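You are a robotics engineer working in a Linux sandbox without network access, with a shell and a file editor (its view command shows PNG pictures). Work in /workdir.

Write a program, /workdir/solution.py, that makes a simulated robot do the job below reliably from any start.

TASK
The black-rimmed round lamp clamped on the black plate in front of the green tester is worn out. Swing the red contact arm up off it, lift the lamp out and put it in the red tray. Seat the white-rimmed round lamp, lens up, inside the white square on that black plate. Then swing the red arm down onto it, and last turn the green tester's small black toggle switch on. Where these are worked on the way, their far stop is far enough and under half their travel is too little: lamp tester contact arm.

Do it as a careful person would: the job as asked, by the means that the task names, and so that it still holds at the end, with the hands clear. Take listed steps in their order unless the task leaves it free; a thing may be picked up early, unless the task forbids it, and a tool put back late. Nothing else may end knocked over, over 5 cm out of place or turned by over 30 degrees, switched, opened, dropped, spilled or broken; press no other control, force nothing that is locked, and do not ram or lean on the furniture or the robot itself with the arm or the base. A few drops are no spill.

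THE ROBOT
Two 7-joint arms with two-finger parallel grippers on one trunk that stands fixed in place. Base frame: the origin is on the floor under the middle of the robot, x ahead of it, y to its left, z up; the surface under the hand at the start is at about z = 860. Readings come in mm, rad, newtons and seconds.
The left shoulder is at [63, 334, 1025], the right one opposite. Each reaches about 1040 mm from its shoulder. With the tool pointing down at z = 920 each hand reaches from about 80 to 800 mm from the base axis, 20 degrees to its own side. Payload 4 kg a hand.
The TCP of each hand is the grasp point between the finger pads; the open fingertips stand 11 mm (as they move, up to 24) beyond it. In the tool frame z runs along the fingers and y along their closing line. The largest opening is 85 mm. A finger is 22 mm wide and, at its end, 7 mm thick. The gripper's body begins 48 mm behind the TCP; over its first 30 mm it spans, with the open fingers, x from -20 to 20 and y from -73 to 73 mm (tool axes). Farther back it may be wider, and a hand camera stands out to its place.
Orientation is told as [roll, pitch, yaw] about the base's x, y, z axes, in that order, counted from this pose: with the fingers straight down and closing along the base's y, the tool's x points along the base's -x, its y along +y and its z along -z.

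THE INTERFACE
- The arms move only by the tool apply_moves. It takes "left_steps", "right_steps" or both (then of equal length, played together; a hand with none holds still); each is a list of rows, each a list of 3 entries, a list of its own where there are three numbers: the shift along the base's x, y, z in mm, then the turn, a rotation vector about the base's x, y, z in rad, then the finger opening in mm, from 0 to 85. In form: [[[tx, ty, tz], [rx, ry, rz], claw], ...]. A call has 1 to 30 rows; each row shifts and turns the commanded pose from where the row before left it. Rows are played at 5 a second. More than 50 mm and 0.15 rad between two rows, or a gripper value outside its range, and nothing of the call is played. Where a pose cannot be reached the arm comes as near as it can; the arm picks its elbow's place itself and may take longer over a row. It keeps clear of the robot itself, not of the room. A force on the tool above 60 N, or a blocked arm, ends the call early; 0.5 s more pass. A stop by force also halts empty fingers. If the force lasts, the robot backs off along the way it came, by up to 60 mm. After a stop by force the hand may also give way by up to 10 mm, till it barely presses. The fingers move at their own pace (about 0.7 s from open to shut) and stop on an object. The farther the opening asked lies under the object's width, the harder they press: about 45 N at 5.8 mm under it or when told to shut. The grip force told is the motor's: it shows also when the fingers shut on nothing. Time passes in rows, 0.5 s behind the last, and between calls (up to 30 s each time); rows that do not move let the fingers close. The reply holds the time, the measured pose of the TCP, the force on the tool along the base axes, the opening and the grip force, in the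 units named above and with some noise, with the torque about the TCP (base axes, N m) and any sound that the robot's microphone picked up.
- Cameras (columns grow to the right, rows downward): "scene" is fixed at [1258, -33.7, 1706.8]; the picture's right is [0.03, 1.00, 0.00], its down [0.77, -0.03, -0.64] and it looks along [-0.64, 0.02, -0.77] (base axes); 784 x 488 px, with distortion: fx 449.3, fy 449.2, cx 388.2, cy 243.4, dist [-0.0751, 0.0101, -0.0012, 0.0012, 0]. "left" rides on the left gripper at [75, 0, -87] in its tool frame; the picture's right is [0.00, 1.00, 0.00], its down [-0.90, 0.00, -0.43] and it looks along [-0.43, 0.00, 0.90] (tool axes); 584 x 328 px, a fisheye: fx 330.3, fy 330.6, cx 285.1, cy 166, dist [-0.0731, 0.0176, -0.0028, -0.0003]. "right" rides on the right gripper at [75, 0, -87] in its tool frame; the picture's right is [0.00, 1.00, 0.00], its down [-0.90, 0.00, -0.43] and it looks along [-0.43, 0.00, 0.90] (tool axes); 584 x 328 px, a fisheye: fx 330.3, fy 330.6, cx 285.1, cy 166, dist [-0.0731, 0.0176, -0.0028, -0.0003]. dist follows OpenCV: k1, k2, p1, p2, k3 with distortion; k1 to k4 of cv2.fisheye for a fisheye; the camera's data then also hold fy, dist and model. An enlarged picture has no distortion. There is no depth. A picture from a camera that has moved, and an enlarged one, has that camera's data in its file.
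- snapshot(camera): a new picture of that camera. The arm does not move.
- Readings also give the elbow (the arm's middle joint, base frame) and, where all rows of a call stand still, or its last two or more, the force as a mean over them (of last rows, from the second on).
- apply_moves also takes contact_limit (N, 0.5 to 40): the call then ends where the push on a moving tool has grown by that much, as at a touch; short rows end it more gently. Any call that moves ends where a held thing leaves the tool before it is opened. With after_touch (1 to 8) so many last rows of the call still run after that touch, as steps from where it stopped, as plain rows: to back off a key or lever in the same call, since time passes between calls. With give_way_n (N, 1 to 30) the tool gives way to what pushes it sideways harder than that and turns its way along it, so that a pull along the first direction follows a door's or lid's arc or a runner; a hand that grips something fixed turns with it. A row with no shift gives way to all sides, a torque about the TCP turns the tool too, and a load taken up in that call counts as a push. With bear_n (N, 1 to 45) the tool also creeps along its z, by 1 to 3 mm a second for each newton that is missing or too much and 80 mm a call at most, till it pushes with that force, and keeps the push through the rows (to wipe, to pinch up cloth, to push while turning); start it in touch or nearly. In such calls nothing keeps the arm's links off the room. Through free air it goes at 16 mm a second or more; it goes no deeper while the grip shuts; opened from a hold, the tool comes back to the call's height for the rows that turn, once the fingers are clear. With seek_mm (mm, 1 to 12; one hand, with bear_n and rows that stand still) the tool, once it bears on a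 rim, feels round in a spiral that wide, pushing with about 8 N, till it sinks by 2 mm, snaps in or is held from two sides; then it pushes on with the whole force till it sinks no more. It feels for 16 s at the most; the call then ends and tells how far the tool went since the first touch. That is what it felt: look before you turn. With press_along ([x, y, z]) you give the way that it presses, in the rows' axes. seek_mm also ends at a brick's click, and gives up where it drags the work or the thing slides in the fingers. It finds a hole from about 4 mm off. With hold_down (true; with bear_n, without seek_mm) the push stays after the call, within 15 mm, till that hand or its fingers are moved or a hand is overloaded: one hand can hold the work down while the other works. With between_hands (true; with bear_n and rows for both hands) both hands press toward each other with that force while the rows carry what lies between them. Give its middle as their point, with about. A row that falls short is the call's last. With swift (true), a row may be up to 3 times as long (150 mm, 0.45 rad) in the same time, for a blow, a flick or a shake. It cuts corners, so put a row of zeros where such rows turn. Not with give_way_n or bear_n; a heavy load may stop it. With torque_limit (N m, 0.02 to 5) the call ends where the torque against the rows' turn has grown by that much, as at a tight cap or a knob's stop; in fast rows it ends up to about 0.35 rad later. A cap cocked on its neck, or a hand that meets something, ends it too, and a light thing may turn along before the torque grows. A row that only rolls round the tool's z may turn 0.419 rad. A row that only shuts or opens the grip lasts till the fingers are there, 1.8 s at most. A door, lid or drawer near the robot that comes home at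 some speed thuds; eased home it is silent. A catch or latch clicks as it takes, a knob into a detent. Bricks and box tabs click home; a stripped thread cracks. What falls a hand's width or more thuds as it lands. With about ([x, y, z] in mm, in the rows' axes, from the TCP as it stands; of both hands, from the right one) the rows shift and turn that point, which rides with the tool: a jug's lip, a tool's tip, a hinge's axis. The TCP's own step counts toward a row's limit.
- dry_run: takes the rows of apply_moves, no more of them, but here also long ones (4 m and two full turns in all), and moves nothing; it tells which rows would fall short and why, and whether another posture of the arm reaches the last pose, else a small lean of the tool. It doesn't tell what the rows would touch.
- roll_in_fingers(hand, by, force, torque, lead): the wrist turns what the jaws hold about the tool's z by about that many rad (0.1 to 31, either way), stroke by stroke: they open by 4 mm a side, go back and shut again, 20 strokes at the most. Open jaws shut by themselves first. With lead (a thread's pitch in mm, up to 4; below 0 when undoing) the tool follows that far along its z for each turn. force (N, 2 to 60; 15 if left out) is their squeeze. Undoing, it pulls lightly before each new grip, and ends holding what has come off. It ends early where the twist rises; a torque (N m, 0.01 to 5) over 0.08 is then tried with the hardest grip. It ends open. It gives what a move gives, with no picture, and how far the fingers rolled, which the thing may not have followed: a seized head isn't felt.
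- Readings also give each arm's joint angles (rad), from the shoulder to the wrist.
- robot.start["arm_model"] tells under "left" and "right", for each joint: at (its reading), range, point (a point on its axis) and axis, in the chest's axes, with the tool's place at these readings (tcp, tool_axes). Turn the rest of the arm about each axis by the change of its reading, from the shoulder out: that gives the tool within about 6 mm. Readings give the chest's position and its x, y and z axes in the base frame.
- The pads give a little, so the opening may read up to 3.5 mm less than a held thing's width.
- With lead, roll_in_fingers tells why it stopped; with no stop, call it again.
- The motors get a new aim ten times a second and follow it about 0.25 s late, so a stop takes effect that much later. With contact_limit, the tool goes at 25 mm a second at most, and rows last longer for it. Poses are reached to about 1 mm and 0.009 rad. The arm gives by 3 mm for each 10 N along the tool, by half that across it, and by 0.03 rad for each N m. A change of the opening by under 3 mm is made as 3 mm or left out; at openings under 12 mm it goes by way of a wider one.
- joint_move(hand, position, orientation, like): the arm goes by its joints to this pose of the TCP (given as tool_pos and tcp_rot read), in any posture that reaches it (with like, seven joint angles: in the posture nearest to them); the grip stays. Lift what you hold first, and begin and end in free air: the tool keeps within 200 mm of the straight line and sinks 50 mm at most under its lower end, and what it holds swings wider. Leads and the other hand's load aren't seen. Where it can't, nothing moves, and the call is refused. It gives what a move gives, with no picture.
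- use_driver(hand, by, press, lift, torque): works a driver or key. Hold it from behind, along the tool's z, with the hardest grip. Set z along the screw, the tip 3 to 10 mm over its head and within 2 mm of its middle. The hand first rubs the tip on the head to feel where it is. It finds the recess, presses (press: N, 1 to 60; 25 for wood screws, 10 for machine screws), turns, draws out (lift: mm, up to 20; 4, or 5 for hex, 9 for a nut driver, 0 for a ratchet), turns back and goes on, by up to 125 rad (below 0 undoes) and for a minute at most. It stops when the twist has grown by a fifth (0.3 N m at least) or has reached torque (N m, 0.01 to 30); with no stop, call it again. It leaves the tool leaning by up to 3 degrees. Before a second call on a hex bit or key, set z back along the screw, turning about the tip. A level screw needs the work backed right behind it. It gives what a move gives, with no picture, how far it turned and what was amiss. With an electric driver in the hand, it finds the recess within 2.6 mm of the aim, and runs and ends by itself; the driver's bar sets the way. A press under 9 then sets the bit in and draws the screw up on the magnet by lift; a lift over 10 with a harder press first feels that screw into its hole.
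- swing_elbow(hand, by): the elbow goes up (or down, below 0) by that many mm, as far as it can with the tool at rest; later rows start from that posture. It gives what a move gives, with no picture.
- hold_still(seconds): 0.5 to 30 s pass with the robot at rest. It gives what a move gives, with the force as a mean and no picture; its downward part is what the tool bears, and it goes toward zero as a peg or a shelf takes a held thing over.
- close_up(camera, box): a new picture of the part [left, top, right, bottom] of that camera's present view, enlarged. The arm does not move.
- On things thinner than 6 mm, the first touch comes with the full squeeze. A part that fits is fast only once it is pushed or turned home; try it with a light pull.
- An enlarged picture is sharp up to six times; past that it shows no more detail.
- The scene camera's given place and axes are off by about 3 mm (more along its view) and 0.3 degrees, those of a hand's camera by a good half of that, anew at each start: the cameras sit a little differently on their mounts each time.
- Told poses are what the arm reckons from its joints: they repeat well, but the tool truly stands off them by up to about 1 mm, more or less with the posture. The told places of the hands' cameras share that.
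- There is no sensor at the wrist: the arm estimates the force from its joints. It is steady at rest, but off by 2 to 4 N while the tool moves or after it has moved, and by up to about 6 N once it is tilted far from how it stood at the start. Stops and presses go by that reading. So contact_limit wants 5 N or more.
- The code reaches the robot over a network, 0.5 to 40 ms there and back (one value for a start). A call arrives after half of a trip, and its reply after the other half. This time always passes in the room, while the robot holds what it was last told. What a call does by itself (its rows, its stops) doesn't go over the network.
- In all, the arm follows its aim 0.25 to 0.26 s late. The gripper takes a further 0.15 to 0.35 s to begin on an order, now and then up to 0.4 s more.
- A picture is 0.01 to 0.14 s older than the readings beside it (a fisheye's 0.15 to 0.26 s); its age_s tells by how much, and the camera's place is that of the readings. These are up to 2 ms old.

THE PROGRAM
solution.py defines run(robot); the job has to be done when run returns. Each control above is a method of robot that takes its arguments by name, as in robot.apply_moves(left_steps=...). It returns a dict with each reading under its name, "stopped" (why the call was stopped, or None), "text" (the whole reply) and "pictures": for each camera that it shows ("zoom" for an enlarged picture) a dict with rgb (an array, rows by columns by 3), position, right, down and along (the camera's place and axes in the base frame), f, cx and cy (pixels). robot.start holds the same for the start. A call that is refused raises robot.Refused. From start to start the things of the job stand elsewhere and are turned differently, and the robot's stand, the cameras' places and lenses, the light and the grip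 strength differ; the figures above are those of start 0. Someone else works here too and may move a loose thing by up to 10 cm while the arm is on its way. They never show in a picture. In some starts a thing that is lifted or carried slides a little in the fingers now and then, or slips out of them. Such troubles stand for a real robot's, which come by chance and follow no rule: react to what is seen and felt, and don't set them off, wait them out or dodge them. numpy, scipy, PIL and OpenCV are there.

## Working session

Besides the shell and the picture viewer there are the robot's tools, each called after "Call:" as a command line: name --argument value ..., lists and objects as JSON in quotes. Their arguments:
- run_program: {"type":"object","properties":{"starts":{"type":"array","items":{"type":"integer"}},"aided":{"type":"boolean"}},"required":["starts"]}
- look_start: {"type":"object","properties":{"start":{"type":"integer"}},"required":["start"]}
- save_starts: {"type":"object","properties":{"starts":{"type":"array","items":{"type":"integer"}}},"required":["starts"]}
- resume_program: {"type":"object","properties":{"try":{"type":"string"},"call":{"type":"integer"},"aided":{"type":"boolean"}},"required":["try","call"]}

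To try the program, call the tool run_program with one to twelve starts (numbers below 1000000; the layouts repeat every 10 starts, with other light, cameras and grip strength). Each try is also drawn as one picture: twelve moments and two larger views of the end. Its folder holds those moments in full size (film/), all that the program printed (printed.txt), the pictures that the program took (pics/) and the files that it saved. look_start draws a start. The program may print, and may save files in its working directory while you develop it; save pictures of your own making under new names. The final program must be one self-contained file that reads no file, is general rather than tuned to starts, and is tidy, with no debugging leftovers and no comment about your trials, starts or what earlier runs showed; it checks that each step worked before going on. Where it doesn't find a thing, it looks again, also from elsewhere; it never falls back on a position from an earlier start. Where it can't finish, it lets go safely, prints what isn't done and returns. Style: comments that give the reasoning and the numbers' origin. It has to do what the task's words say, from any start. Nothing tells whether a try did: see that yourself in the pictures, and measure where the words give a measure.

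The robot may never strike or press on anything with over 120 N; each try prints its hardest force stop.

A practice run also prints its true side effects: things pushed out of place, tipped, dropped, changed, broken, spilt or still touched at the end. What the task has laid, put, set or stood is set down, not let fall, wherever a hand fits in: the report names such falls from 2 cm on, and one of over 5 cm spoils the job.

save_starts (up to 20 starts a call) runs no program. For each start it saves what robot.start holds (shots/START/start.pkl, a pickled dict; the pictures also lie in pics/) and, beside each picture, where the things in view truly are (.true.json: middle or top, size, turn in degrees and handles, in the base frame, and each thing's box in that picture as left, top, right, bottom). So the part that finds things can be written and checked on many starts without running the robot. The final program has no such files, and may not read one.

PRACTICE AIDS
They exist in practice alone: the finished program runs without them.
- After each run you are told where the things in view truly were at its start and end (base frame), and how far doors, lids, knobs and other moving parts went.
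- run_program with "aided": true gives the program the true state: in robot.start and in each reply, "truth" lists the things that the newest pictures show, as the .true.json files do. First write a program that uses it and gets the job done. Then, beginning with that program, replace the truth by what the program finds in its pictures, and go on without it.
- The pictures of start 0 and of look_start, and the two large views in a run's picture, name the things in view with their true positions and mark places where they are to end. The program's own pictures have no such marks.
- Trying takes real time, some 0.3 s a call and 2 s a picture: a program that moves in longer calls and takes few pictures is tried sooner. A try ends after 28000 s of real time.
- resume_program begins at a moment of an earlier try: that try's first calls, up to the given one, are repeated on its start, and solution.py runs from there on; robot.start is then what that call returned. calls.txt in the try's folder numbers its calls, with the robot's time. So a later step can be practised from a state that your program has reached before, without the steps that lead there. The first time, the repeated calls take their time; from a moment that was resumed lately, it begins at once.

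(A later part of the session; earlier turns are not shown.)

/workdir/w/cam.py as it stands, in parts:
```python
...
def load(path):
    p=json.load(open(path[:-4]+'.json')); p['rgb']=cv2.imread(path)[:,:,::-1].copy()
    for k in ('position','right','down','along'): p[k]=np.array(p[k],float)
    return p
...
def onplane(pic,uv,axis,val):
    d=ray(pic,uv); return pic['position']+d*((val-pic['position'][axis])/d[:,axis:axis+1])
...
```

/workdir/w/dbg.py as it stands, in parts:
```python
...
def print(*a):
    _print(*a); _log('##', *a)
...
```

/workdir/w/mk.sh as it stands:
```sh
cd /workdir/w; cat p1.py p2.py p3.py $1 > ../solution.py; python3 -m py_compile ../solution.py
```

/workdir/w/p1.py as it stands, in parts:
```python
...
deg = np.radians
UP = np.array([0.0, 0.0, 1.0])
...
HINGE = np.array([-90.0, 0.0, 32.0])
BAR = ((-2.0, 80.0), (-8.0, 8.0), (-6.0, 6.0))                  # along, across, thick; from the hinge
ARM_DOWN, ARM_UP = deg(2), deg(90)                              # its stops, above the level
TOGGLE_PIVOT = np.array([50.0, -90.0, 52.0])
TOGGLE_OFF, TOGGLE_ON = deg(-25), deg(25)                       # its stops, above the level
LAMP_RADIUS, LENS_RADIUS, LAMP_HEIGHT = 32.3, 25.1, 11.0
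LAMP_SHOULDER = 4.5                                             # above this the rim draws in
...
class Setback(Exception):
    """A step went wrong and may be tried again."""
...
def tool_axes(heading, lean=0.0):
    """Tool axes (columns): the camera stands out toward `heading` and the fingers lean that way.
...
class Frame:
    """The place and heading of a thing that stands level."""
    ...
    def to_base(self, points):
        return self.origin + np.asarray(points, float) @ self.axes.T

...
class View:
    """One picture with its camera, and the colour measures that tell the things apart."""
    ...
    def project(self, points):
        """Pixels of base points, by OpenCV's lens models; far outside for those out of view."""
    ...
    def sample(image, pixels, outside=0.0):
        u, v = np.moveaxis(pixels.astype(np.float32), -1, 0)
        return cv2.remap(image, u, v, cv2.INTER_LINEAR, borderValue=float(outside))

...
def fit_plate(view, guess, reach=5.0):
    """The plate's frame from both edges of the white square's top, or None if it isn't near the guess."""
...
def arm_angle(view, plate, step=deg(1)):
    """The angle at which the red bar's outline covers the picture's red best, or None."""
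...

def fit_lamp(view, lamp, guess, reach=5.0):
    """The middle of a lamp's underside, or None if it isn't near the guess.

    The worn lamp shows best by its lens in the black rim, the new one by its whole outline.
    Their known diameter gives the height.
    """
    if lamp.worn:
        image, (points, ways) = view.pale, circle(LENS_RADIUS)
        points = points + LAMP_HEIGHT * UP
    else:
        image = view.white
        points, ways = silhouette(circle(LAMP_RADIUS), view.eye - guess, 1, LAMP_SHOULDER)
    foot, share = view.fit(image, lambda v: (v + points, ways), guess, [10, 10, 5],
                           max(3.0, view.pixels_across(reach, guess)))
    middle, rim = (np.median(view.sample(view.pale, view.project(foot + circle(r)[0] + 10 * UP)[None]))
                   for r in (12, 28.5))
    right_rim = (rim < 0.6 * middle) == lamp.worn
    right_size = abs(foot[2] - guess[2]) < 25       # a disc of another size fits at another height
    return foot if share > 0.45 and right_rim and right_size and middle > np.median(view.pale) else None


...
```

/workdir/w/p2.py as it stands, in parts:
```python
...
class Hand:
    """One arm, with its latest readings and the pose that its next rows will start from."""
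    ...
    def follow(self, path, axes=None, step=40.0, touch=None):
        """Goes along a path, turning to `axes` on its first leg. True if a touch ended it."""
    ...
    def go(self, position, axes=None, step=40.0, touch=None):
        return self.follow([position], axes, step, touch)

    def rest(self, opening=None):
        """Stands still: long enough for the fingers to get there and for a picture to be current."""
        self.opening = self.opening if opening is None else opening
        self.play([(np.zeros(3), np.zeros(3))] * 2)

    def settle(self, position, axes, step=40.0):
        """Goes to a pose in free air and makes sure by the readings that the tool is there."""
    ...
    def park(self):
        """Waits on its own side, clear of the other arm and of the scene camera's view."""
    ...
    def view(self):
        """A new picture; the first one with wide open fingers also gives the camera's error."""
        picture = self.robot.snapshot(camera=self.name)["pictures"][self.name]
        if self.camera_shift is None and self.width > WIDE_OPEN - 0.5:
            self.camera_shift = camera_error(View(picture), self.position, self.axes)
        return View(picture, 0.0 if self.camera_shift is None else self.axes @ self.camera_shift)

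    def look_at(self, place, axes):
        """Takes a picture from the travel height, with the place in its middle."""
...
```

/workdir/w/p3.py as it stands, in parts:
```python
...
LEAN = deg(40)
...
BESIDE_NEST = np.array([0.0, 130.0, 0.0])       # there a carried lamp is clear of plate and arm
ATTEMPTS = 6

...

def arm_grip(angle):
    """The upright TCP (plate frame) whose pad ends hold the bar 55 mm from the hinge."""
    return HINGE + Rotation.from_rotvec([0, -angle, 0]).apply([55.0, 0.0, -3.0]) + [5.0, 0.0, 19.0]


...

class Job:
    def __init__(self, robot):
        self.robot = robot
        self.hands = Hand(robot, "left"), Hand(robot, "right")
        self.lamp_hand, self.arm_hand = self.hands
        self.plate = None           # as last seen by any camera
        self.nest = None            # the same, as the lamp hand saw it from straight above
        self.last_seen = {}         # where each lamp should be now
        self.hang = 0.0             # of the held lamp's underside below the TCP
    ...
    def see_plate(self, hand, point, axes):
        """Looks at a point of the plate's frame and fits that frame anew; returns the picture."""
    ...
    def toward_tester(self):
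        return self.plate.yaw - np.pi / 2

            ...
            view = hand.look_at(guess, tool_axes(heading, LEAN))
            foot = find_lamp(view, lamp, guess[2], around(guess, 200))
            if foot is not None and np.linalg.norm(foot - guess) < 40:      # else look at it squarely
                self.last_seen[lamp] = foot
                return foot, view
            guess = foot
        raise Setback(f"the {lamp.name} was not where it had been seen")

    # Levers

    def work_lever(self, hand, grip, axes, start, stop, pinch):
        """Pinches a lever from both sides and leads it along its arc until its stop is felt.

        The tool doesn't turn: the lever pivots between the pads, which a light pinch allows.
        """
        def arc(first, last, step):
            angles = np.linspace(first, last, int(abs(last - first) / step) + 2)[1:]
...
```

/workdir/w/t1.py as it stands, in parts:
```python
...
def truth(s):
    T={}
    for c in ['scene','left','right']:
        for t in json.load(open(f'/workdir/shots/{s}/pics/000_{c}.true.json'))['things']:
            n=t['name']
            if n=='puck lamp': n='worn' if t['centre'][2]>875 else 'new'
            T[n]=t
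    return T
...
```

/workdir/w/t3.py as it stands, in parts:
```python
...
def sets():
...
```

View /workdir/w/a.png

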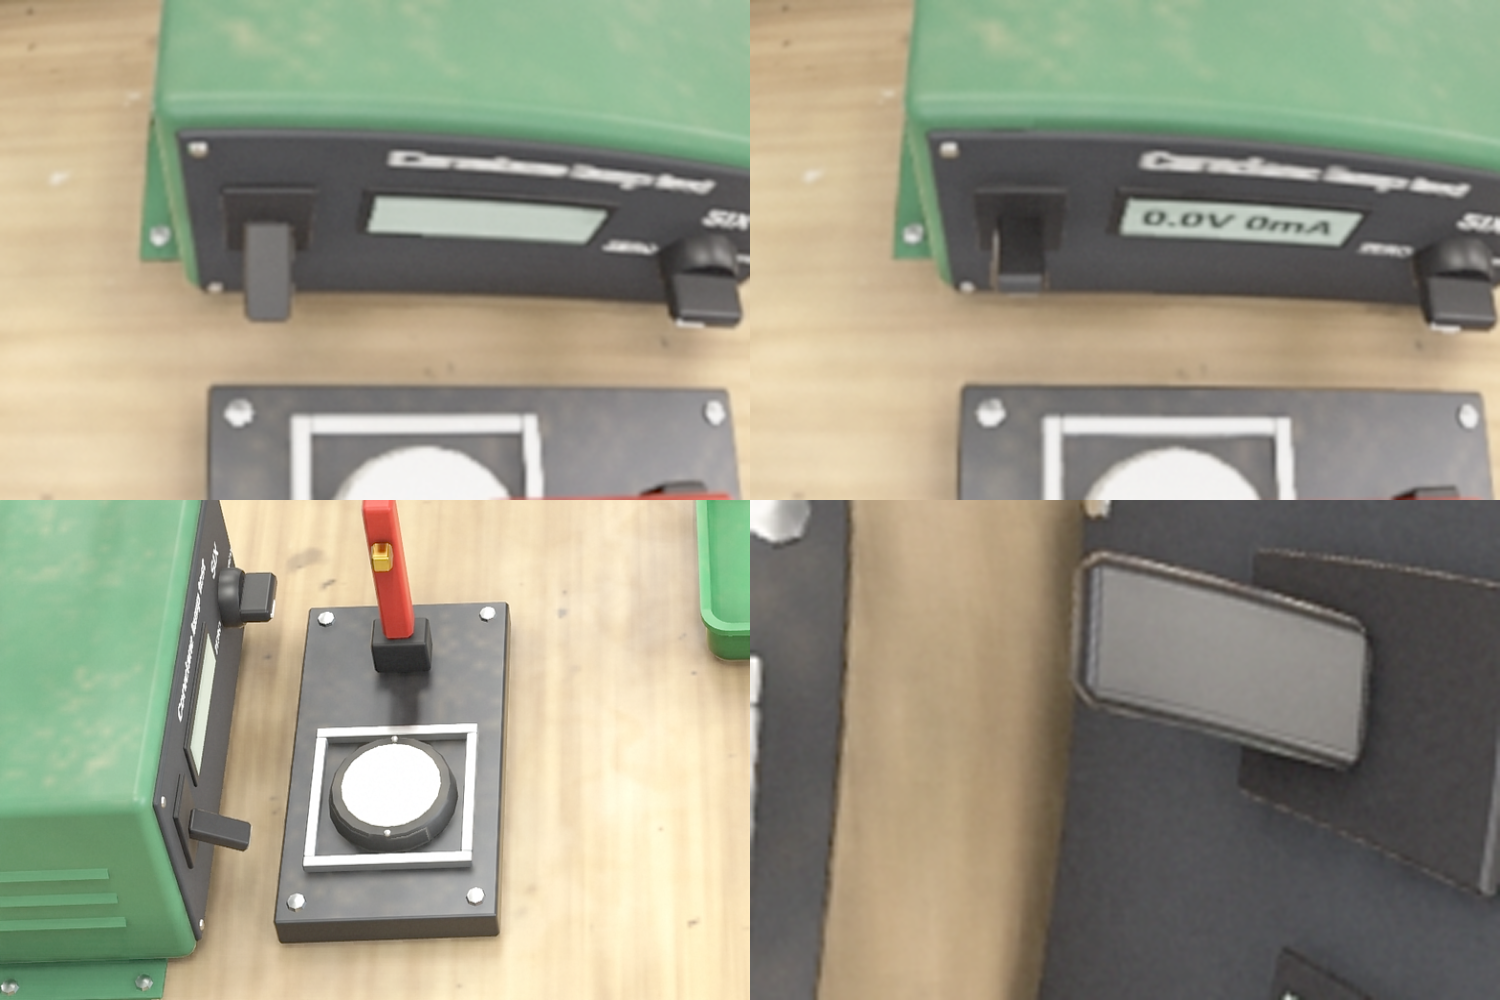

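```bash
cd /workdir/w; python3 - <<'E'
from cam import *
np.set_printoptions(precision=1,suppress=True)
p=load('/workdir/runs/008_start2/pics/180_left.png'); q=load('/workdir/runs/007_start4/pics/019_left.png')
uv=np.array([[372,199],[606,211],[591,243],[367,231]])/2.5+[180,0]
print(onplane(p,uv,1,-75-90.)-[540,-75,878])
uv=(np.array([[1257,31],[1399,33],[1392,59],[1259,54]])-[1040,0])*584/520
print(onplane(q,uv,1,-175-90.)-[540,-175,878])
E
cat > e6.py <<'E'

def run(robot):
    L=Hand(robot,'left'); L.view(); L.park()
    T={t['name']:t for t in robot.start['truth']}
    N=np.array(T['lamp tester nest']['top'])
    A=tool_axes(deg(-90),deg(52))
    L.look_at(N+[50,-45,0],tool_axes(deg(-90),deg(40)))
    P=N+[50,-61.8,34.4-6]-A@[11,0,15.5]
    L.opening=0
    L.settle(P-50*A[:,2],A)
    print(L.go(P,step=5,touch=8)); L.rest(); L.view()
    out=[]
    for k in range(15):
        L.go(L.aim+[0,0,3]); out.append(np.r_[3*k+3,(L.position-P)[1:],L.reply['left_wrist_force'][1:]].round(0).astype(int).tolist())
        if 'click' in L.reply['text']: out.append('click')
    print(*out)
    L.view()
    L.go(L.aim+[0,30,-5])
    L.look_at(N+[50,-45,0],tool_axes(deg(-90),deg(40)))
E
cat p1.py p2.py p3.py e6.py dbg.py > ../solution.py
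```

```text
[[ 22.  -90.   64.8]
 [-50.5 -90.   65.8]
 [-53.7 -90.   43.9]
 [ 21.1 -90.   44.8]]
[[ 18.1 -90.   65.9]
 [-55.6 -90.   69. ]
 [-59.6 -90.   42.2]
 [ 19.3 -90.   43.4]]
```

Call:
run_program --starts '[0,3,5,16]' --aided true

```text
start 0: the program ran to its end; ended at 37 s after 33 calls; force stops 0; side effects: none; picture: runs/009_start0/film.png
truly, at the start (base frame, mm): lamp tester contact arm middle [536.0, -175.0, 911.0], turned to 88.0 degrees (shut 0.0, open 88.0); puck lamp middle [590.0, -175.0, 883.0], turned 180.0 degrees; reject tray middle [931.0, 94.0, 875.0], turned -20.0 degrees; puck lamp middle [616.0, 64.0, 865.0], turned 3.0 degrees; lamp tester nest top [590.0, -175.0, 878.0], turned 180.0 degrees; lamp tester switch middle [640.0, -250.0, 923.0], turned to -25.0 degrees (shut -25.0, open 25.0); pass tray middle [420.0, 53.0, 875.0], turned 180.0 degrees; lamp tester dial middle [494.0, -254.0, 920.0], turned to 0.0 degrees (shut 0.0, open 180.0)
truly, at the end (base frame, mm): lamp tester contact arm middle [536.0, -175.0, 911.0], turned to 88.0 degrees (shut 0.0, open 88.0); puck lamp middle [590.0, -175.0, 883.0], turned 180.0 degrees; reject tray middle [931.0, 94.0, 875.0], turned -20.0 degrees; puck lamp middle [616.0, 64.0, 865.0], turned 3.0 degrees; lamp tester nest top [590.0, -175.0, 878.0], turned 180.0 degrees; lamp tester switch middle [640.0, -250.0, 937.0], turned to 25.0 degrees (shut -25.0, open 25.0); lamp tester dial middle [494.0, -254.0, 920.0], turned to 0.0 degrees (shut 0.0, open 180.0); fuse test key middle [830.0, -225.0, 927.0], slid to -0.0 (shut 0.0, open 5.0); fuse middle [820.0, -15.0, 862.0], turned 172.0 degrees; fuse middle [880.0, -27.0, 862.0], turned -166.0 degrees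; pass tray middle [420.0, 53.0, 875.0], turned 180.0 degrees; fuse middle [940.0, -15.0, 862.0], turned 178.0 degrees; fuse middle [1000.0, -27.0, 862.0], turned -175.0 degrees
truly, parts that move: lamp tester contact arm turns from 0 (shut) to 88 (open) degrees: 88 at the start, 88 to 88 on the way, 88 at the end; lamp tester switch turns from -25 (shut) to 25 (open) degrees: -25 at the start, -25 to 25 on the way, 25 at the end; lamp tester dial turns from 0 (shut) to 180 (open) degrees: 0 at the start, 0 to 0 on the way, 0 at the end; fuse test key slides from 0 (shut) to 5 (open) mm: -0 at the start, -0 to -0 on the way, -0 at the end
False
[3, 1, 4, -2, 0] [6, 1, 6, -2, -1] [9, 1, 9, -2, 0] [12, 1, 10, 1, 0] [15, 3, 12, 3, -4] [18, 4, 16, 3, -4] [21, 1, 22, -1, 1] click [24, 0, 24, -2, 1] [27, 0, 27, -3, 1] [30, 0, 31, -2, 1] [33, 0, 33, -2, 2] [36, 1, 33, 0, 0] [39, 1, 33, 0, -4] [42, 1, 34, -1, -4] [45, 1, 34, 0, -4]

start 3: the program ran to its end; ended at 43 s after 35 calls; force stops 0; side effects: none; picture: runs/009_start3/film.png
truly, at the start (base frame, mm): lamp tester contact arm middle [486.0, -75.0, 911.0], turned to 88.0 degrees (shut 0.0, open 88.0); puck lamp middle [540.0, -75.0, 883.0], turned 180.0 degrees; reject tray middle [743.0, 196.0, 875.0], turned -147.0 degrees; puck lamp middle [582.0, 153.0, 865.0], turned -5.0 degrees; lamp tester nest top [540.0, -75.0, 878.0], turned 180.0 degrees; lamp tester switch middle [590.0, -150.0, 923.0], turned to -25.0 degrees (shut -25.0, open 25.0); pass tray middle [370.0, 142.0, 875.0], turned 180.0 degrees; lamp tester dial middle [444.0, -154.0, 920.0], turned to 0.0 degrees (shut 0.0, open 180.0); fuse middle [770.0, 74.0, 862.0], turned 172.0 degrees
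truly, at the end (base frame, mm): lamp tester contact arm middle [486.0, -75.0, 911.0], turned to 88.0 degrees (shut 0.0, open 88.0); puck lamp middle [540.0, -75.0, 883.0], turned 180.0 degrees; reject tray middle [743.0, 196.0, 875.0], turned -147.0 degrees; puck lamp middle [582.0, 153.0, 865.0], turned -5.0 degrees; lamp tester nest top [540.0, -75.0, 878.0], turned 180.0 degrees; lamp tester switch middle [590.0, -150.0, 937.0], turned to 25.0 degrees (shut -25.0, open 25.0); lamp tester dial middle [444.0, -154.0, 920.0], turned to 0.0 degrees (shut 0.0, open 180.0); fuse test key middle [780.0, -125.0, 927.0], slid to -0.0 (shut 0.0, open 5.0); fuse middle [770.0, 74.0, 862.0], turned 172.0 degrees; fuse middle [830.0, 62.0, 862.0], turned -166.0 degrees; pass tray middle [370.0, 142.0, 875.0], turned 180.0 degrees; fuse middle [890.0, 74.0, 862.0], turned 178.0 degrees; fuse middle [950.0, 62.0, 862.0], turned -175.0 degrees
truly, parts that move: lamp tester contact arm turns from 0 (shut) to 88 (open) degrees: 88 at the start, 88 to 88 on the way, 88 at the end; lamp tester switch turns from -25 (shut) to 25 (open) degrees: -25 at the start, -25 to 25 on the way, 25 at the end; lamp tester dial turns from 0 (shut) to 180 (open) degrees: 0 at the start, 0 to 0 on the way, 0 at the end; fuse test key slides from 0 (shut) to 5 (open) mm: -0 at the start, -0 to -0 on the way, -0 at the end
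False
[3, 1, 3, 1, -2] [6, 1, 5, 0, -1] [9, 1, 8, -1, -2] [12, 2, 9, 0, 0] [15, 2, 10, 2, -4] [18, 4, 13, 4, -8] [21, 5, 17, 8, -7] [24, 1, 23, -1, 1] click [27, 0, 25, -1, -2] [30, 0, 29, 0, -2] [33, 1, 33, -1, -2] [36, 2, 33, 1, -1] [39, 2, 33, 2, -7] [42, 2, 34, 2, -9] [45, 4, 35, 4, -10]

start 5: the program ran to its end; ended at 39 s after 35 calls; force stops 0; side effects: none; picture: runs/009_start5/film.png
truly, at the start (base frame, mm): lamp tester contact arm middle [486.0, -125.0, 911.0], turned to 88.0 degrees (shut 0.0, open 88.0); puck lamp middle [540.0, -125.0, 883.0], turned 180.0 degrees; reject tray middle [810.0, 194.0, 875.0], turned -177.0 degrees; puck lamp middle [592.0, 103.0, 865.0], turned -63.0 degrees; lamp tester nest top [540.0, -125.0, 878.0], turned 180.0 degrees; lamp tester switch middle [590.0, -200.0, 923.0], turned to -25.0 degrees (shut -25.0, open 25.0); lamp tester dial middle [444.0, -204.0, 920.0], turned to 0.0 degrees (shut 0.0, open 180.0); pass tray middle [370.0, 154.0, 875.0], turned 180.0 degrees
truly, at the end (base frame, mm): lamp tester contact arm middle [486.0, -125.0, 911.0], turned to 88.0 degrees (shut 0.0, open 88.0); puck lamp middle [540.0, -125.0, 883.0], turned 180.0 degrees; reject tray middle [810.0, 194.0, 875.0], turned -177.0 degrees; puck lamp middle [592.0, 103.0, 865.0], turned -63.0 degrees; lamp tester nest top [540.0, -125.0, 878.0], turned 180.0 degrees; lamp tester switch middle [590.0, -200.0, 937.0], turned to 25.0 degrees (shut -25.0, open 25.0); lamp tester dial middle [444.0, -204.0, 920.0], turned to 0.0 degrees (shut 0.0, open 180.0); fuse test key middle [780.0, -175.0, 927.0], slid to -0.0 (shut 0.0, open 5.0); fuse middle [770.0, 86.0, 862.0], turned 172.0 degrees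; fuse middle [830.0, 74.0, 862.0], turned -166.0 degrees; pass tray middle [370.0, 154.0, 875.0], turned 180.0 degrees; fuse middle [890.0, 86.0, 862.0], turned 178.0 degrees; fuse middle [950.0, 74.0, 862.0], turned -175.0 degrees
truly, parts that move: lamp tester contact arm turns from 0 (shut) to 88 (open) degrees: 88 at the start, 88 to 88 on the way, 88 at the end; lamp tester switch turns from -25 (shut) to 25 (open) degrees: -25 at the start, -25 to 25 on the way, 25 at the end; lamp tester dial turns from 0 (shut) to 180 (open) degrees: 0 at the start, 0 to 0 on the way, 0 at the end; fuse test key slides from 0 (shut) to 5 (open) mm: -0 at the start, -0 to -0 on the way, -0 at the end
False
[3, 1, 3, 0, -2] [6, 1, 5, 0, -3] [9, 1, 8, 1, -3] [12, 2, 9, 3, -6] [15, 3, 12, 4, -6] [18, 4, 13, 6, -6] [21, 1, 21, 0, 0] click [24, 0, 23, 0, -1] [27, 0, 26, 0, -2] [30, 0, 29, 1, -2] [33, 1, 32, 1, -4] [36, 1, 32, 3, -8] [39, 2, 32, 3, -8] [42, 3, 33, 3, -10] [45, 3, 34, 3, -18]

start 16: the program ran to its end; ended at 40 s after 33 calls; force stops 0; side effects: none; picture: runs/009_start16/film.png
truly, at the start (base frame, mm): lamp tester contact arm middle [486.0, -125.0, 911.0], turned to 88.0 degrees (shut 0.0, open 88.0); puck lamp middle [540.0, -125.0, 883.0], turned -180.0 degrees; reject tray middle [847.0, 144.0, 875.0], turned 23.0 degrees; puck lamp middle [587.0, 74.0, 865.0], turned 170.0 degrees; lamp tester nest top [540.0, -125.0, 878.0], turned -180.0 degrees; lamp tester switch middle [590.0, -200.0, 923.0], turned to -25.0 degrees (shut -25.0, open 25.0); pass tray middle [370.0, 101.0, 875.0], turned -180.0 degrees; lamp tester dial middle [444.0, -204.0, 920.0], turned to 0.0 degrees (shut 0.0, open 180.0)
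truly, at the end (base frame, mm): lamp tester contact arm middle [486.0, -125.0, 911.0], turned to 88.0 degrees (shut 0.0, open 88.0); puck lamp middle [540.0, -125.0, 883.0], turned -180.0 degrees; reject tray middle [847.0, 144.0, 875.0], turned 23.0 degrees; puck lamp middle [587.0, 74.0, 865.0], turned 170.0 degrees; lamp tester nest top [540.0, -125.0, 878.0], turned -180.0 degrees; lamp tester switch middle [590.0, -200.0, 937.0], turned to 25.0 degrees (shut -25.0, open 25.0); lamp tester dial middle [444.0, -204.0, 920.0], turned to 0.0 degrees (shut 0.0, open 180.0); fuse test key middle [780.0, -175.0, 927.0], slid to -0.0 (shut 0.0, open 5.0); fuse middle [770.0, 33.0, 862.0], turned 172.0 degrees; fuse middle [830.0, 21.0, 862.0], turned -165.0 degrees; pass tray middle [370.0, 101.0, 875.0], turned -180.0 degrees; fuse middle [890.0, 33.0, 862.0], turned 178.0 degrees; fuse middle [950.0, 21.0, 862.0], turned -175.0 degrees
truly, parts that move: lamp tester contact arm turns from 0 (shut) to 88 (open) degrees: 88 at the start, 88 to 88 on the way, 88 at the end; lamp tester switch turns from -25 (shut) to 25 (open) degrees: -25 at the start, -25 to 25 on the way, 25 at the end; lamp tester dial turns from 0 (shut) to 180 (open) degrees: 0 at the start, 0 to 0 on the way, 0 at the end; fuse test key slides from 0 (shut) to 5 (open) mm: -0 at the start, -0 to -0 on the way, -0 at the end
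False
[3, 1, 2, 4, 1] [6, 1, 6, 4, 1] [9, 1, 8, 4, 0] [12, 1, 9, 7, -2] [15, 3, 11, 8, -5] [18, 4, 15, 11, -3] [21, 0, 20, 2, 2] click [24, 1, 23, 2, 1] [27, 1, 26, 2, 2] [30, 0, 30, 2, 1] [33, 0, 32, 2, 2] [36, 1, 33, 4, -5] [39, 1, 33, 4, -8] [42, 2, 33, 4, -11] [45, 2, 34, 5, -13]
```

```bash
cd /workdir/w; cat > t5.py <<'E'
from t3 import *
import cv2
from scipy.optimize import minimize
data=[]
for s,T,err,e2,vs in sets():
    N=np.array(T['lamp tester nest']['top'])
    if s in (0,2,4):
        for v in vs[:2]+[vs[3]]:
            p=S.fit_plate(v,S.Frame(*N,0),5)
            if p is not None: data.append((v,p,2.))
for f in ('006_start0/pics/019_right','006_start2/pics/019_right','003_start0/pics/031_left'):
    v=S.View(load('/workdir/runs/'+f+'.png')); N=truth(int(f[9]))['lamp tester nest']['top']
    data.append((v,S.fit_plate(v,S.Frame(*N,0),5),90.))
def iou(q,v,p,a):
    c=np.array([(x,y,z) for x in q[:2] for y in (-q[2],q[2]) for z in q[3:5]])
    hull=cv2.convexHull(v.project(p.to_base(S.HINGE+Rot.from_rotvec([0,-np.radians(a),0]).apply(c))).astype(np.float32))
    m=np.zeros(v.red.shape,np.uint8); cv2.fillConvexPoly(m,np.round(hull*16).astype(np.int32),255,cv2.LINE_AA,4); m=m/255
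    w=cv2.dilate(m,np.ones((21,21)))>0; r=v.red/255
    return np.minimum(m,r)[w].sum()/np.maximum(m,r)[w].sum()
f=lambda q:-np.mean([iou(q,*d) for d in data])
q0=np.array([-2,80,8,-6,6.]); r=minimize(f,q0,method='Nelder-Mead',options=dict(initial_simplex=np.vstack([q0,q0+3*np.eye(5)]),maxfev=250))
print(f(q0),r.fun,r.x)
S.BAR=((r.x[0],r.x[1]),(-r.x[2],r.x[2]),tuple(r.x[3:]))
print([(a,round(np.degrees(S.arm_angle(v,p)))) for v,p,a in data])
E
python3 t5.py
```

```text
-0.7434202369559054 -0.8115560039772092 [-7.6 77.8  7.1 -4.7  7.1]
[(2.0, 1), (2.0, 0), (2.0, 4), (2.0, 2), (2.0, 2), (2.0, 3), (2.0, 2), (2.0, 3), (2.0, 3), (90.0, 90), (90.0, 90), (90.0, 88)]
```

```bash
cd /workdir/w; python3 - <<'E'
s=open('p1.py').read()
s=s.replace("BAR = ((-2.0, 80.0), (-8.0, 8.0), (-6.0, 6.0))                  #","BAR = ((-7.0, 78.0), (-7.5, 7.5), (-5.0, 7.0))                  #")
s=s.replace('''TOGGLE_PIVOT = np.array([50.0, -90.0, 52.0])
TOGGLE_OFF, TOGGLE_ON = deg(-25), deg(25)                       # its stops, above the level
''','''TOGGLE_END = np.array([50.0, -62.0, 37.0])                      # its lower edge when off
TOGGLE_TRAVEL = 24.0                                            # of that edge, upward
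DISPLAY = (-42.0, 12.0), -90.0, (51.0, 59.0)                    # x, y, z of its line of text
''')
s=s.replace('''def fit_lamp(''','''def display_shows_text(view, plate):
    """Whether the tester is on: its display is blank when off and shows dark figures when on."""
    x, z = np.meshgrid(np.linspace(*DISPLAY[0], 60), np.linspace(*DISPLAY[2], 9))
    spots = plate.to_base(np.stack([x, np.full_like(x, DISPLAY[1]), z], axis=-1))
    dark, light = np.percentile(view.sample(view.bright, view.project(spots)), [10, 90])
    return dark < 0.8 * light


def fit_lamp(''',1)
open('p1.py','w').write(s)

s=open('p3.py').read()
a=s.index('def arm_grip('); b=s.index('class Job:')
s=s[:a]+'''def on_bar(angle, along, above):
    """A point that rides with the red bar (plate frame), measured from its hinge and middle line."""
    return HINGE + Rotation.from_rotvec([0, -angle, 0]).apply([along, 0.0, above])


'''+s[b:]
a=s.index('    # Levers'); b=s.index('    # Lamps')
s=s[:a]+'''    # The contact arm and the toggle

    def see_arm(self):
        """The red arm's angle. Pictures tell it to 3 degrees, so near a stop it is taken to be there."""
        view = self.see_plate(self.arm_hand, HINGE * [0.5, 0, 0], tool_axes(self.plate.yaw))
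        angle = arm_angle(view, self.plate)
        if angle is None:
            raise Setback("the red arm was not seen")
        return next((stop for stop in (ARM_DOWN, ARM_UP) if abs(angle - stop) < deg(5)), angle)

    def reach_in(self, target, axes, opening):
        """Brings the fingers to a point of the plate's frame, along their length and feeling ahead."""
        hand = self.arm_hand if axes[2, 2] < -0.99 else self.lamp_hand
        hand.opening, target = opening, self.plate.to_base(target)
        hand.settle(target - 45 * axes[:, 2], axes)
        if hand.go(target, step=5, touch=8):
            raise Setback("the fingers met something on their way in")

    def raise_arm(self, attempt):
        hand, axes, angle = self.arm_hand, tool_axes(self.plate.yaw), self.see_arm()
        if angle == ARM_UP:
            hand.park()
            return True
        if angle < deg(70):
            # The tool stays upright and the bar pivots between the pads' ends, 19 mm below the TCP.
            path = [on_bar(a, 55, -3) + [5, 0, 19] for a in np.linspace(angle, ARM_UP, 22)]
            self.reach_in(path[0], axes, 40.0)
            # It is 16 mm wide. A light pinch lets it pivot, a harder one is for a stiff hinge.
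            hand.rest(max(13.0 - 1.5 * attempt, 10.0))
            if hand.width < 14:
                raise Setback("the fingers missed the red arm")
            hand.follow(self.plate.to_base(path[1:]), touch=LEVER_LIMIT)
            hand.rest(40.0)
        # The pads hold the bar back a little, so shut fingers push its end home, 4 mm above its pin.
        clear, home = (HINGE + [x + SHUT_TIP[0], 0, 68 + SHUT_TIP[2]] for x in (42, 5 - OVERRUN))
        hand.settle(self.plate.to_base(clear), axes)
        hand.rest(0.0)
        hand.go(self.plate.to_base(home), step=3, touch=LEVER_LIMIT)
        hand.go(self.plate.to_base(clear), step=10)
        return False

    def lower_arm(self, attempt):
        hand, axes = self.arm_hand, tool_axes(self.plate.yaw)
        if attempt == 0:
            self.lamp_hand.park()
        angle = self.see_arm()
        if angle == ARM_DOWN:
            hand.park()
            return True
        # The shut fingers' front edge pushes on the bar's back, 62 mm out, starting 12 mm behind it.
        path = [on_bar(a, 62, BAR[2][1]) + SHUT_TIP * [-1, 0, 1]
                for a in np.linspace(angle + 12 / 62, ARM_DOWN - OVERRUN / 62, 28)]
        self.reach_in(path[0], axes, 0.0)
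        hand.follow(self.plate.to_base(path[1:]), touch=LEVER_LIMIT)
        hand.go(hand.aim + 25 * UP, step=10)
        return False

    def switch_on(self, attempt):
        hand = self.lamp_hand
        view = self.see_plate(hand, [TOGGLE_END[0], -45, 0], tool_axes(self.toward_tester(), LEAN))
        if display_shows_text(view, self.plate):
            hand.park()
            return True
        # Shut fingers lift the toggle with their upper side, 11 mm from their ends. Leaning 52
        # degrees, that side is flat enough to carry it and the hand still clears the plate.
        axes = tool_axes(self.toward_tester(), deg(52))
        under = TOGGLE_END - self.plate.axes.T @ axes @ (SHUT_TIP - [0, 0, 11]) - 6 * UP
        self.reach_in(under, axes, 0.0)
        # It snaps over half way. A stiff one bends the robot's arm more, so it needs a longer stroke.
        hand.go(hand.aim + (6 + TOGGLE_TRAVEL + 4 * attempt) * UP, step=2, touch=LEVER_LIMIT)
        hand.go(hand.aim - 40 * axes[:, 2], step=10)
        return False

'''+s[b:]
s=s.replace('''ATTEMPTS = 6''','''SHUT_TIP = np.array([11.0, 0.0, 24.0])          # a corner of the shut fingers' end, in tool axes
OVERRUN = 12.0              # aimed past a lever's stop; the robot's arm yields that much to some 12 N
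LEVER_LIMIT = 25.0
ATTEMPTS = 6''')
s=s.replace('''    def reach_in(self, target, axes, opening):''','''    def reach_in(self, hand, target, axes, opening):''').replace('''        hand = self.arm_hand if axes[2, 2] < -0.99 else self.lamp_hand
''','').replace("self.reach_in(path","self.reach_in(hand, path").replace("self.reach_in(under","self.reach_in(hand, under")
open('p3.py','w').write(s)
E
python3 - <<'E'
import sys; sys.path.insert(0,'/workdir/w')
from t1 import *
from cam import load
import glob
A=S.tool_axes(-np.pi/2,np.radians(52))
print('old P',np.array([50,-61.8,28.4])-A@[11,0,15.5],'new',S.TOGGLE_END-A@[11,0,13]-[0,0,6])
for d,s in (('009_start0',0),('009_start3',3),('009_start5',5),('009_start16',16),('008_start2',2),('008_start0',0)):
    fs=sorted(glob.glob(f'/workdir/runs/{d}/pics/*left.png'))
    for f in ([fs[2],fs[-1]] if d[2]=='9' else fs[-2:]):
        v=S.View(load(f)); p=S.fit_plate(v,S.Frame(*truth(s)['lamp tester nest']['top'],0))
        x, z = np.meshgrid(np.linspace(*S.DISPLAY[0], 60), np.linspace(*S.DISPLAY[2], 9))
        q=np.percentile(v.sample(v.bright,v.project(p.to_base(np.stack([x,x*0-90,z],-1)))),[10,90]); print(f[14:],q,round(q[0]/q[1],2),S.display_shows_text(v,p))
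E
sh mk.sh dbg.py
```

```text
old P [ 50.  -42.8  29.3] new [ 50.  -45.   30.3]
009_start0/pics/006_left.png [219.4 225. ] 0.97 False
009_start0/pics/039_left.png [ 78.6 208.3] 0.38 True
009_start3/pics/007_left.png [180.6 193.5] 0.93 False
009_start3/pics/042_left.png [ 82.1 186. ] 0.44 True
009_start5/pics/006_left.png [185.7 194.7] 0.95 False
009_start5/pics/041_left.png [ 80.6 180. ] 0.45 True
009_start16/pics/006_left.png [214.6 225.7] 0.95 False
009_start16/pics/039_left.png [ 92.9 191.3] 0.49 True
008_start2/pics/180_left.png [177.8 179.8] 0.99 False
008_start2/pics/195_left.png [ 75.6 173.8] 0.43 True
008_start0/pics/126_left.png [209.4 216. ] 0.97 False
008_start0/pics/141_left.png [224.3 229.8] 0.98 False
```

```bash
cd /workdir/w; sed -i 's/dark < 0.8 \* light/dark < 0.75 * light/' p1.py; sh mk.sh dbg.py
```

```text
(no output)
```

Call:
run_program --starts '[1,3,4,5,6]'

```text
start 1: the program ran to its end; ended at 185 s after 119 calls; force stops 0; side effects: none; picture: runs/010_start1/film.png
truly, at the start (base frame, mm): lamp tester contact arm middle [536.0, -125.0, 911.0], turned to 88.0 degrees (shut 0.0, open 88.0); puck lamp middle [590.0, -125.0, 883.0], turned 180.0 degrees; reject tray middle [924.0, 39.0, 875.0], turned 169.0 degrees; puck lamp middle [672.0, 28.0, 865.0], turned 137.0 degrees; lamp tester nest top [590.0, -125.0, 878.0], turned 180.0 degrees; lamp tester switch middle [640.0, -200.0, 923.0], turned to -25.0 degrees (shut -25.0, open 25.0); lamp tester dial middle [494.0, -204.0, 920.0], turned to 0.0 degrees (shut 0.0, open 180.0); pass tray middle [420.0, 4.0, 875.0], turned 180.0 degrees
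truly, at the end (base frame, mm): lamp tester contact arm middle [536.0, -125.0, 911.0], turned to 88.0 degrees (shut 0.0, open 88.0); puck lamp middle [915.0, 39.0, 869.0], turned -109.0 degrees; reject tray middle [924.0, 39.0, 875.0], turned 169.0 degrees; puck lamp middle [590.0, -125.0, 883.0], turned 74.0 degrees; lamp tester nest top [590.0, -125.0, 878.0], turned 180.0 degrees; lamp tester switch middle [640.0, -200.0, 937.0], turned to 25.0 degrees (shut -25.0, open 25.0); lamp tester dial middle [494.0, -204.0, 920.0], turned to 0.0 degrees (shut 0.0, open 180.0); pass tray middle [420.0, 4.0, 875.0], turned 180.0 degrees; fuse test key middle [830.0, -175.0, 927.0], slid to -0.0 (shut 0.0, open 5.0)
truly, parts that move: lamp tester contact arm turns from 0 (shut) to 88 (open) degrees: 88 at the start, -0 to 88 on the way, 88 at the end; lamp tester switch turns from -25 (shut) to 25 (open) degrees: -25 at the start, -25 to 25 on the way, 25 at the end; lamp tester dial turns from 0 (shut) to 180 (open) degrees: 0 at the start, 0 to 0 on the way, 0 at the end; fuse test key slides from 0 (shut) to 5 (open) mm: -0 at the start, -0 to -0 on the way, -0 at the end; hot air dial turns from 0 (shut) to 140 (open) degrees: 0 at the start, 0 to 0 on the way, 0 at the end
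The job is done.

start 3: the program ran to its end; ended at 184 s after 120 calls; force stops 0; side effects: none; picture: runs/010_start3/film.png
truly, at the start (base frame, mm): lamp tester contact arm middle [486.0, -75.0, 911.0], turned to 88.0 degrees (shut 0.0, open 88.0); puck lamp middle [540.0, -75.0, 883.0], turned 180.0 degrees; reject tray middle [743.0, 196.0, 875.0], turned -147.0 degrees; puck lamp middle [582.0, 153.0, 865.0], turned -5.0 degrees; lamp tester nest top [540.0, -75.0, 878.0], turned 180.0 degrees; lamp tester switch middle [590.0, -150.0, 923.0], turned to -25.0 degrees (shut -25.0, open 25.0); pass tray middle [370.0, 142.0, 875.0], turned 180.0 degrees; lamp tester dial middle [444.0, -154.0, 920.0], turned to 0.0 degrees (shut 0.0, open 180.0); fuse middle [770.0, 74.0, 862.0], turned 172.0 degrees
truly, at the end (base frame, mm): lamp tester contact arm middle [486.0, -75.0, 911.0], turned to 88.0 degrees (shut 0.0, open 88.0); puck lamp middle [746.0, 191.0, 869.0], turned -121.0 degrees; reject tray middle [743.0, 196.0, 875.0], turned -147.0 degrees; puck lamp middle [540.0, -76.0, 883.0], turned -77.0 degrees; lamp tester nest top [540.0, -75.0, 878.0], turned 180.0 degrees; lamp tester switch middle [590.0, -150.0, 937.0], turned to 25.0 degrees (shut -25.0, open 25.0); lamp tester dial middle [444.0, -154.0, 920.0], turned to 0.0 degrees (shut 0.0, open 180.0); pass tray middle [370.0, 142.0, 875.0], turned 180.0 degrees; fuse test key middle [780.0, -125.0, 927.0], slid to -0.0 (shut 0.0, open 5.0)
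truly, parts that move: lamp tester contact arm turns from 0 (shut) to 88 (open) degrees: 88 at the start, -0 to 88 on the way, 88 at the end; lamp tester switch turns from -25 (shut) to 25 (open) degrees: -25 at the start, -25 to 25 on the way, 25 at the end; lamp tester dial turns from 0 (shut) to 180 (open) degrees: 0 at the start, 0 to 0 on the way, 0 at the end; fuse test key slides from 0 (shut) to 5 (open) mm: -0 at the start, -0 to -0 on the way, -0 at the end
The job is done.

start 4: the program ran to its end; ended at 125 s after 81 calls; force stops 0; side effects: none; picture: runs/010_start4/film.png
truly, at the start (base frame, mm): lamp tester contact arm middle [486.0, -175.0, 911.0], turned to 88.0 degrees (shut 0.0, open 88.0); puck lamp middle [540.0, -175.0, 883.0], turned 180.0 degrees; reject tray middle [795.0, 109.0, 875.0], turned -22.0 degrees; puck lamp middle [594.0, -58.0, 865.0], turned -133.0 degrees; lamp tester nest top [540.0, -175.0, 878.0], turned 180.0 degrees; lamp tester switch middle [590.0, -250.0, 923.0], turned to -25.0 degrees (shut -25.0, open 25.0); pass tray middle [370.0, 72.0, 875.0], turned 180.0 degrees; lamp tester dial middle [444.0, -254.0, 920.0], turned to 0.0 degrees (shut 0.0, open 180.0); fuse middle [770.0, 4.0, 862.0], turned 172.0 degrees
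truly, at the end (base frame, mm): lamp tester contact arm middle [451.0, -175.0, 946.0], turned to -0.0 degrees (shut 0.0, open 88.0); puck lamp middle [540.0, -175.0, 883.0], turned 180.0 degrees; reject tray middle [795.0, 109.0, 875.0], turned -22.0 degrees; puck lamp middle [594.0, -58.0, 865.0], turned -133.0 degrees; lamp tester nest top [540.0, -175.0, 878.0], turned 180.0 degrees; lamp tester switch middle [590.0, -250.0, 923.0], turned to -25.0 degrees (shut -25.0, open 25.0); lamp tester dial middle [444.0, -254.0, 920.0], turned to 0.0 degrees (shut 0.0, open 180.0); fuse test key middle [780.0, -225.0, 927.0], slid to -0.0 (shut 0.0, open 5.0); pass tray middle [370.0, 72.0, 875.0], turned 180.0 degrees; fuse middle [770.0, 4.0, 862.0], turned 172.0 degrees; fuse middle [830.0, -8.0, 862.0], turned -166.0 degrees
truly, parts that move: lamp tester contact arm turns from 0 (shut) to 88 (open) degrees: 88 at the start, -0 to 88 on the way, -0 at the end; lamp tester switch turns from -25 (shut) to 25 (open) degrees: -25 at the start, -25 to -25 on the way, -25 at the end; lamp tester dial turns from 0 (shut) to 180 (open) degrees: 0 at the start, 0 to 0 on the way, 0 at the end; fuse test key slides from 0 (shut) to 5 (open) mm: -0 at the start, -0 to -0 on the way, -0 at the end
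Stopped: it did not work in 6 attempts. Not done: swing the red arm up; put the black-rimmed lamp in the red tray; seat the white-rimmed lamp in the white square; swing the red arm down; turn the toggle switch on.

start 5: the program ran to its end; ended at 189 s after 128 calls; force stops 0; side effects: none; picture: runs/010_start5/film.png
truly, at the start (base frame, mm): lamp tester contact arm middle [486.0, -125.0, 911.0], turned to 88.0 degrees (shut 0.0, open 88.0); puck lamp middle [540.0, -125.0, 883.0], turned 180.0 degrees; reject tray middle [810.0, 194.0, 875.0], turned -177.0 degrees; puck lamp middle [592.0, 103.0, 865.0], turned -63.0 degrees; lamp tester nest top [540.0, -125.0, 878.0], turned 180.0 degrees; lamp tester switch middle [590.0, -200.0, 923.0], turned to -25.0 degrees (shut -25.0, open 25.0); lamp tester dial middle [444.0, -204.0, 920.0], turned to 0.0 degrees (shut 0.0, open 180.0); pass tray middle [370.0, 154.0, 875.0], turned 180.0 degrees
truly, at the end (base frame, mm): lamp tester contact arm middle [486.0, -125.0, 911.0], turned to 88.0 degrees (shut 0.0, open 88.0); puck lamp middle [810.0, 193.0, 869.0], turned -150.0 degrees; reject tray middle [810.0, 194.0, 875.0], turned -177.0 degrees; puck lamp middle [540.0, -125.0, 883.0], turned -132.0 degrees; lamp tester nest top [540.0, -125.0, 878.0], turned 180.0 degrees; lamp tester switch middle [590.0, -200.0, 937.0], turned to 25.0 degrees (shut -25.0, open 25.0); lamp tester dial middle [444.0, -204.0, 920.0], turned to 0.0 degrees (shut 0.0, open 180.0); pass tray middle [370.0, 154.0, 875.0], turned 180.0 degrees; fuse test key middle [780.0, -175.0, 927.0], slid to -0.0 (shut 0.0, open 5.0)
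truly, parts that move: lamp tester contact arm turns from 0 (shut) to 88 (open) degrees: 88 at the start, -0 to 88 on the way, 88 at the end; lamp tester switch turns from -25 (shut) to 25 (open) degrees: -25 at the start, -25 to 25 on the way, 25 at the end; lamp tester dial turns from 0 (shut) to 180 (open) degrees: 0 at the start, 0 to 0 on the way, 0 at the end; fuse test key slides from 0 (shut) to 5 (open) mm: -0 at the start, -0 to -0 on the way, -0 at the end; hot air dial turns from 0 (shut) to 140 (open) degrees: 0 at the start, 0 to 0 on the way, 0 at the end
The job is done.

start 6: the program ran to its end; ended at 36 s after 29 calls; force stops 0; side effects: none; picture: runs/010_start6/film.png
truly, at the start (base frame, mm): lamp tester contact arm middle [486.0, -125.0, 911.0], turned to 88.0 degrees (shut 0.0, open 88.0); puck lamp middle [540.0, -125.0, 883.0], turned 180.0 degrees; reject tray middle [847.0, 144.0, 875.0], turned 23.0 degrees; puck lamp middle [587.0, 74.0, 865.0], turned 170.0 degrees; lamp tester nest top [540.0, -125.0, 878.0], turned 180.0 degrees; lamp tester switch middle [590.0, -200.0, 923.0], turned to -25.0 degrees (shut -25.0, open 25.0); pass tray middle [370.0, 101.0, 875.0], turned 180.0 degrees; lamp tester dial middle [444.0, -204.0, 920.0], turned to 0.0 degrees (shut 0.0, open 180.0); fuse middle [770.0, 33.0, 862.0], turned 172.0 degrees; fuse middle [830.0, 21.0, 862.0], turned -166.0 degrees; fuse test key middle [780.0, -175.0, 927.0], slid to -0.0 (shut 0.0, open 5.0)
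truly, at the end (base frame, mm): lamp tester contact arm middle [486.0, -125.0, 911.0], turned to 88.0 degrees (shut 0.0, open 88.0); puck lamp middle [540.0, -125.0, 883.0], turned 180.0 degrees; reject tray middle [847.0, 144.0, 875.0], turned 23.0 degrees; puck lamp middle [587.0, 74.0, 865.0], turned 170.0 degrees; lamp tester nest top [540.0, -125.0, 878.0], turned 180.0 degrees; lamp tester switch middle [590.0, -200.0, 923.0], turned to -25.0 degrees (shut -25.0, open 25.0); lamp tester dial middle [444.0, -204.0, 920.0], turned to 0.0 degrees (shut 0.0, open 180.0); fuse test key middle [780.0, -175.0, 927.0], slid to -0.0 (shut 0.0, open 5.0); pass tray middle [370.0, 101.0, 875.0], turned 180.0 degrees; fuse middle [770.0, 33.0, 862.0], turned 172.0 degrees; fuse middle [830.0, 21.0, 862.0], turned -166.0 degrees; fuse middle [890.0, 33.0, 862.0], turned 178.0 degrees
truly, parts that move: lamp tester contact arm turns from 0 (shut) to 88 (open) degrees: 88 at the start, 88 to 88 on the way, 88 at the end; lamp tester switch turns from -25 (shut) to 25 (open) degrees: -25 at the start, -25 to -25 on the way, -25 at the end; lamp tester dial turns from 0 (shut) to 180 (open) degrees: 0 at the start, 0 to 0 on the way, 0 at the end; fuse test key slides from 0 (shut) to 5 (open) mm: -0 at the start, -0 to -0 on the way, -0 at the end
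Trying again: the plate was not where it had been seen.
Trying again: the plate was not where it had been seen.
Trying again: the plate was not where it had been seen.
Trying again: the plate was not where it had been seen.
Trying again: the plate was not where it had been seen.
Trying again: the plate was not where it had been seen.
Stopped: it did not work in 6 attempts. Not done: swing the red arm up; put the black-rimmed lamp in the red tray; seat the white-rimmed lamp in the white square; swing the red arm down; turn the toggle switch on.
```

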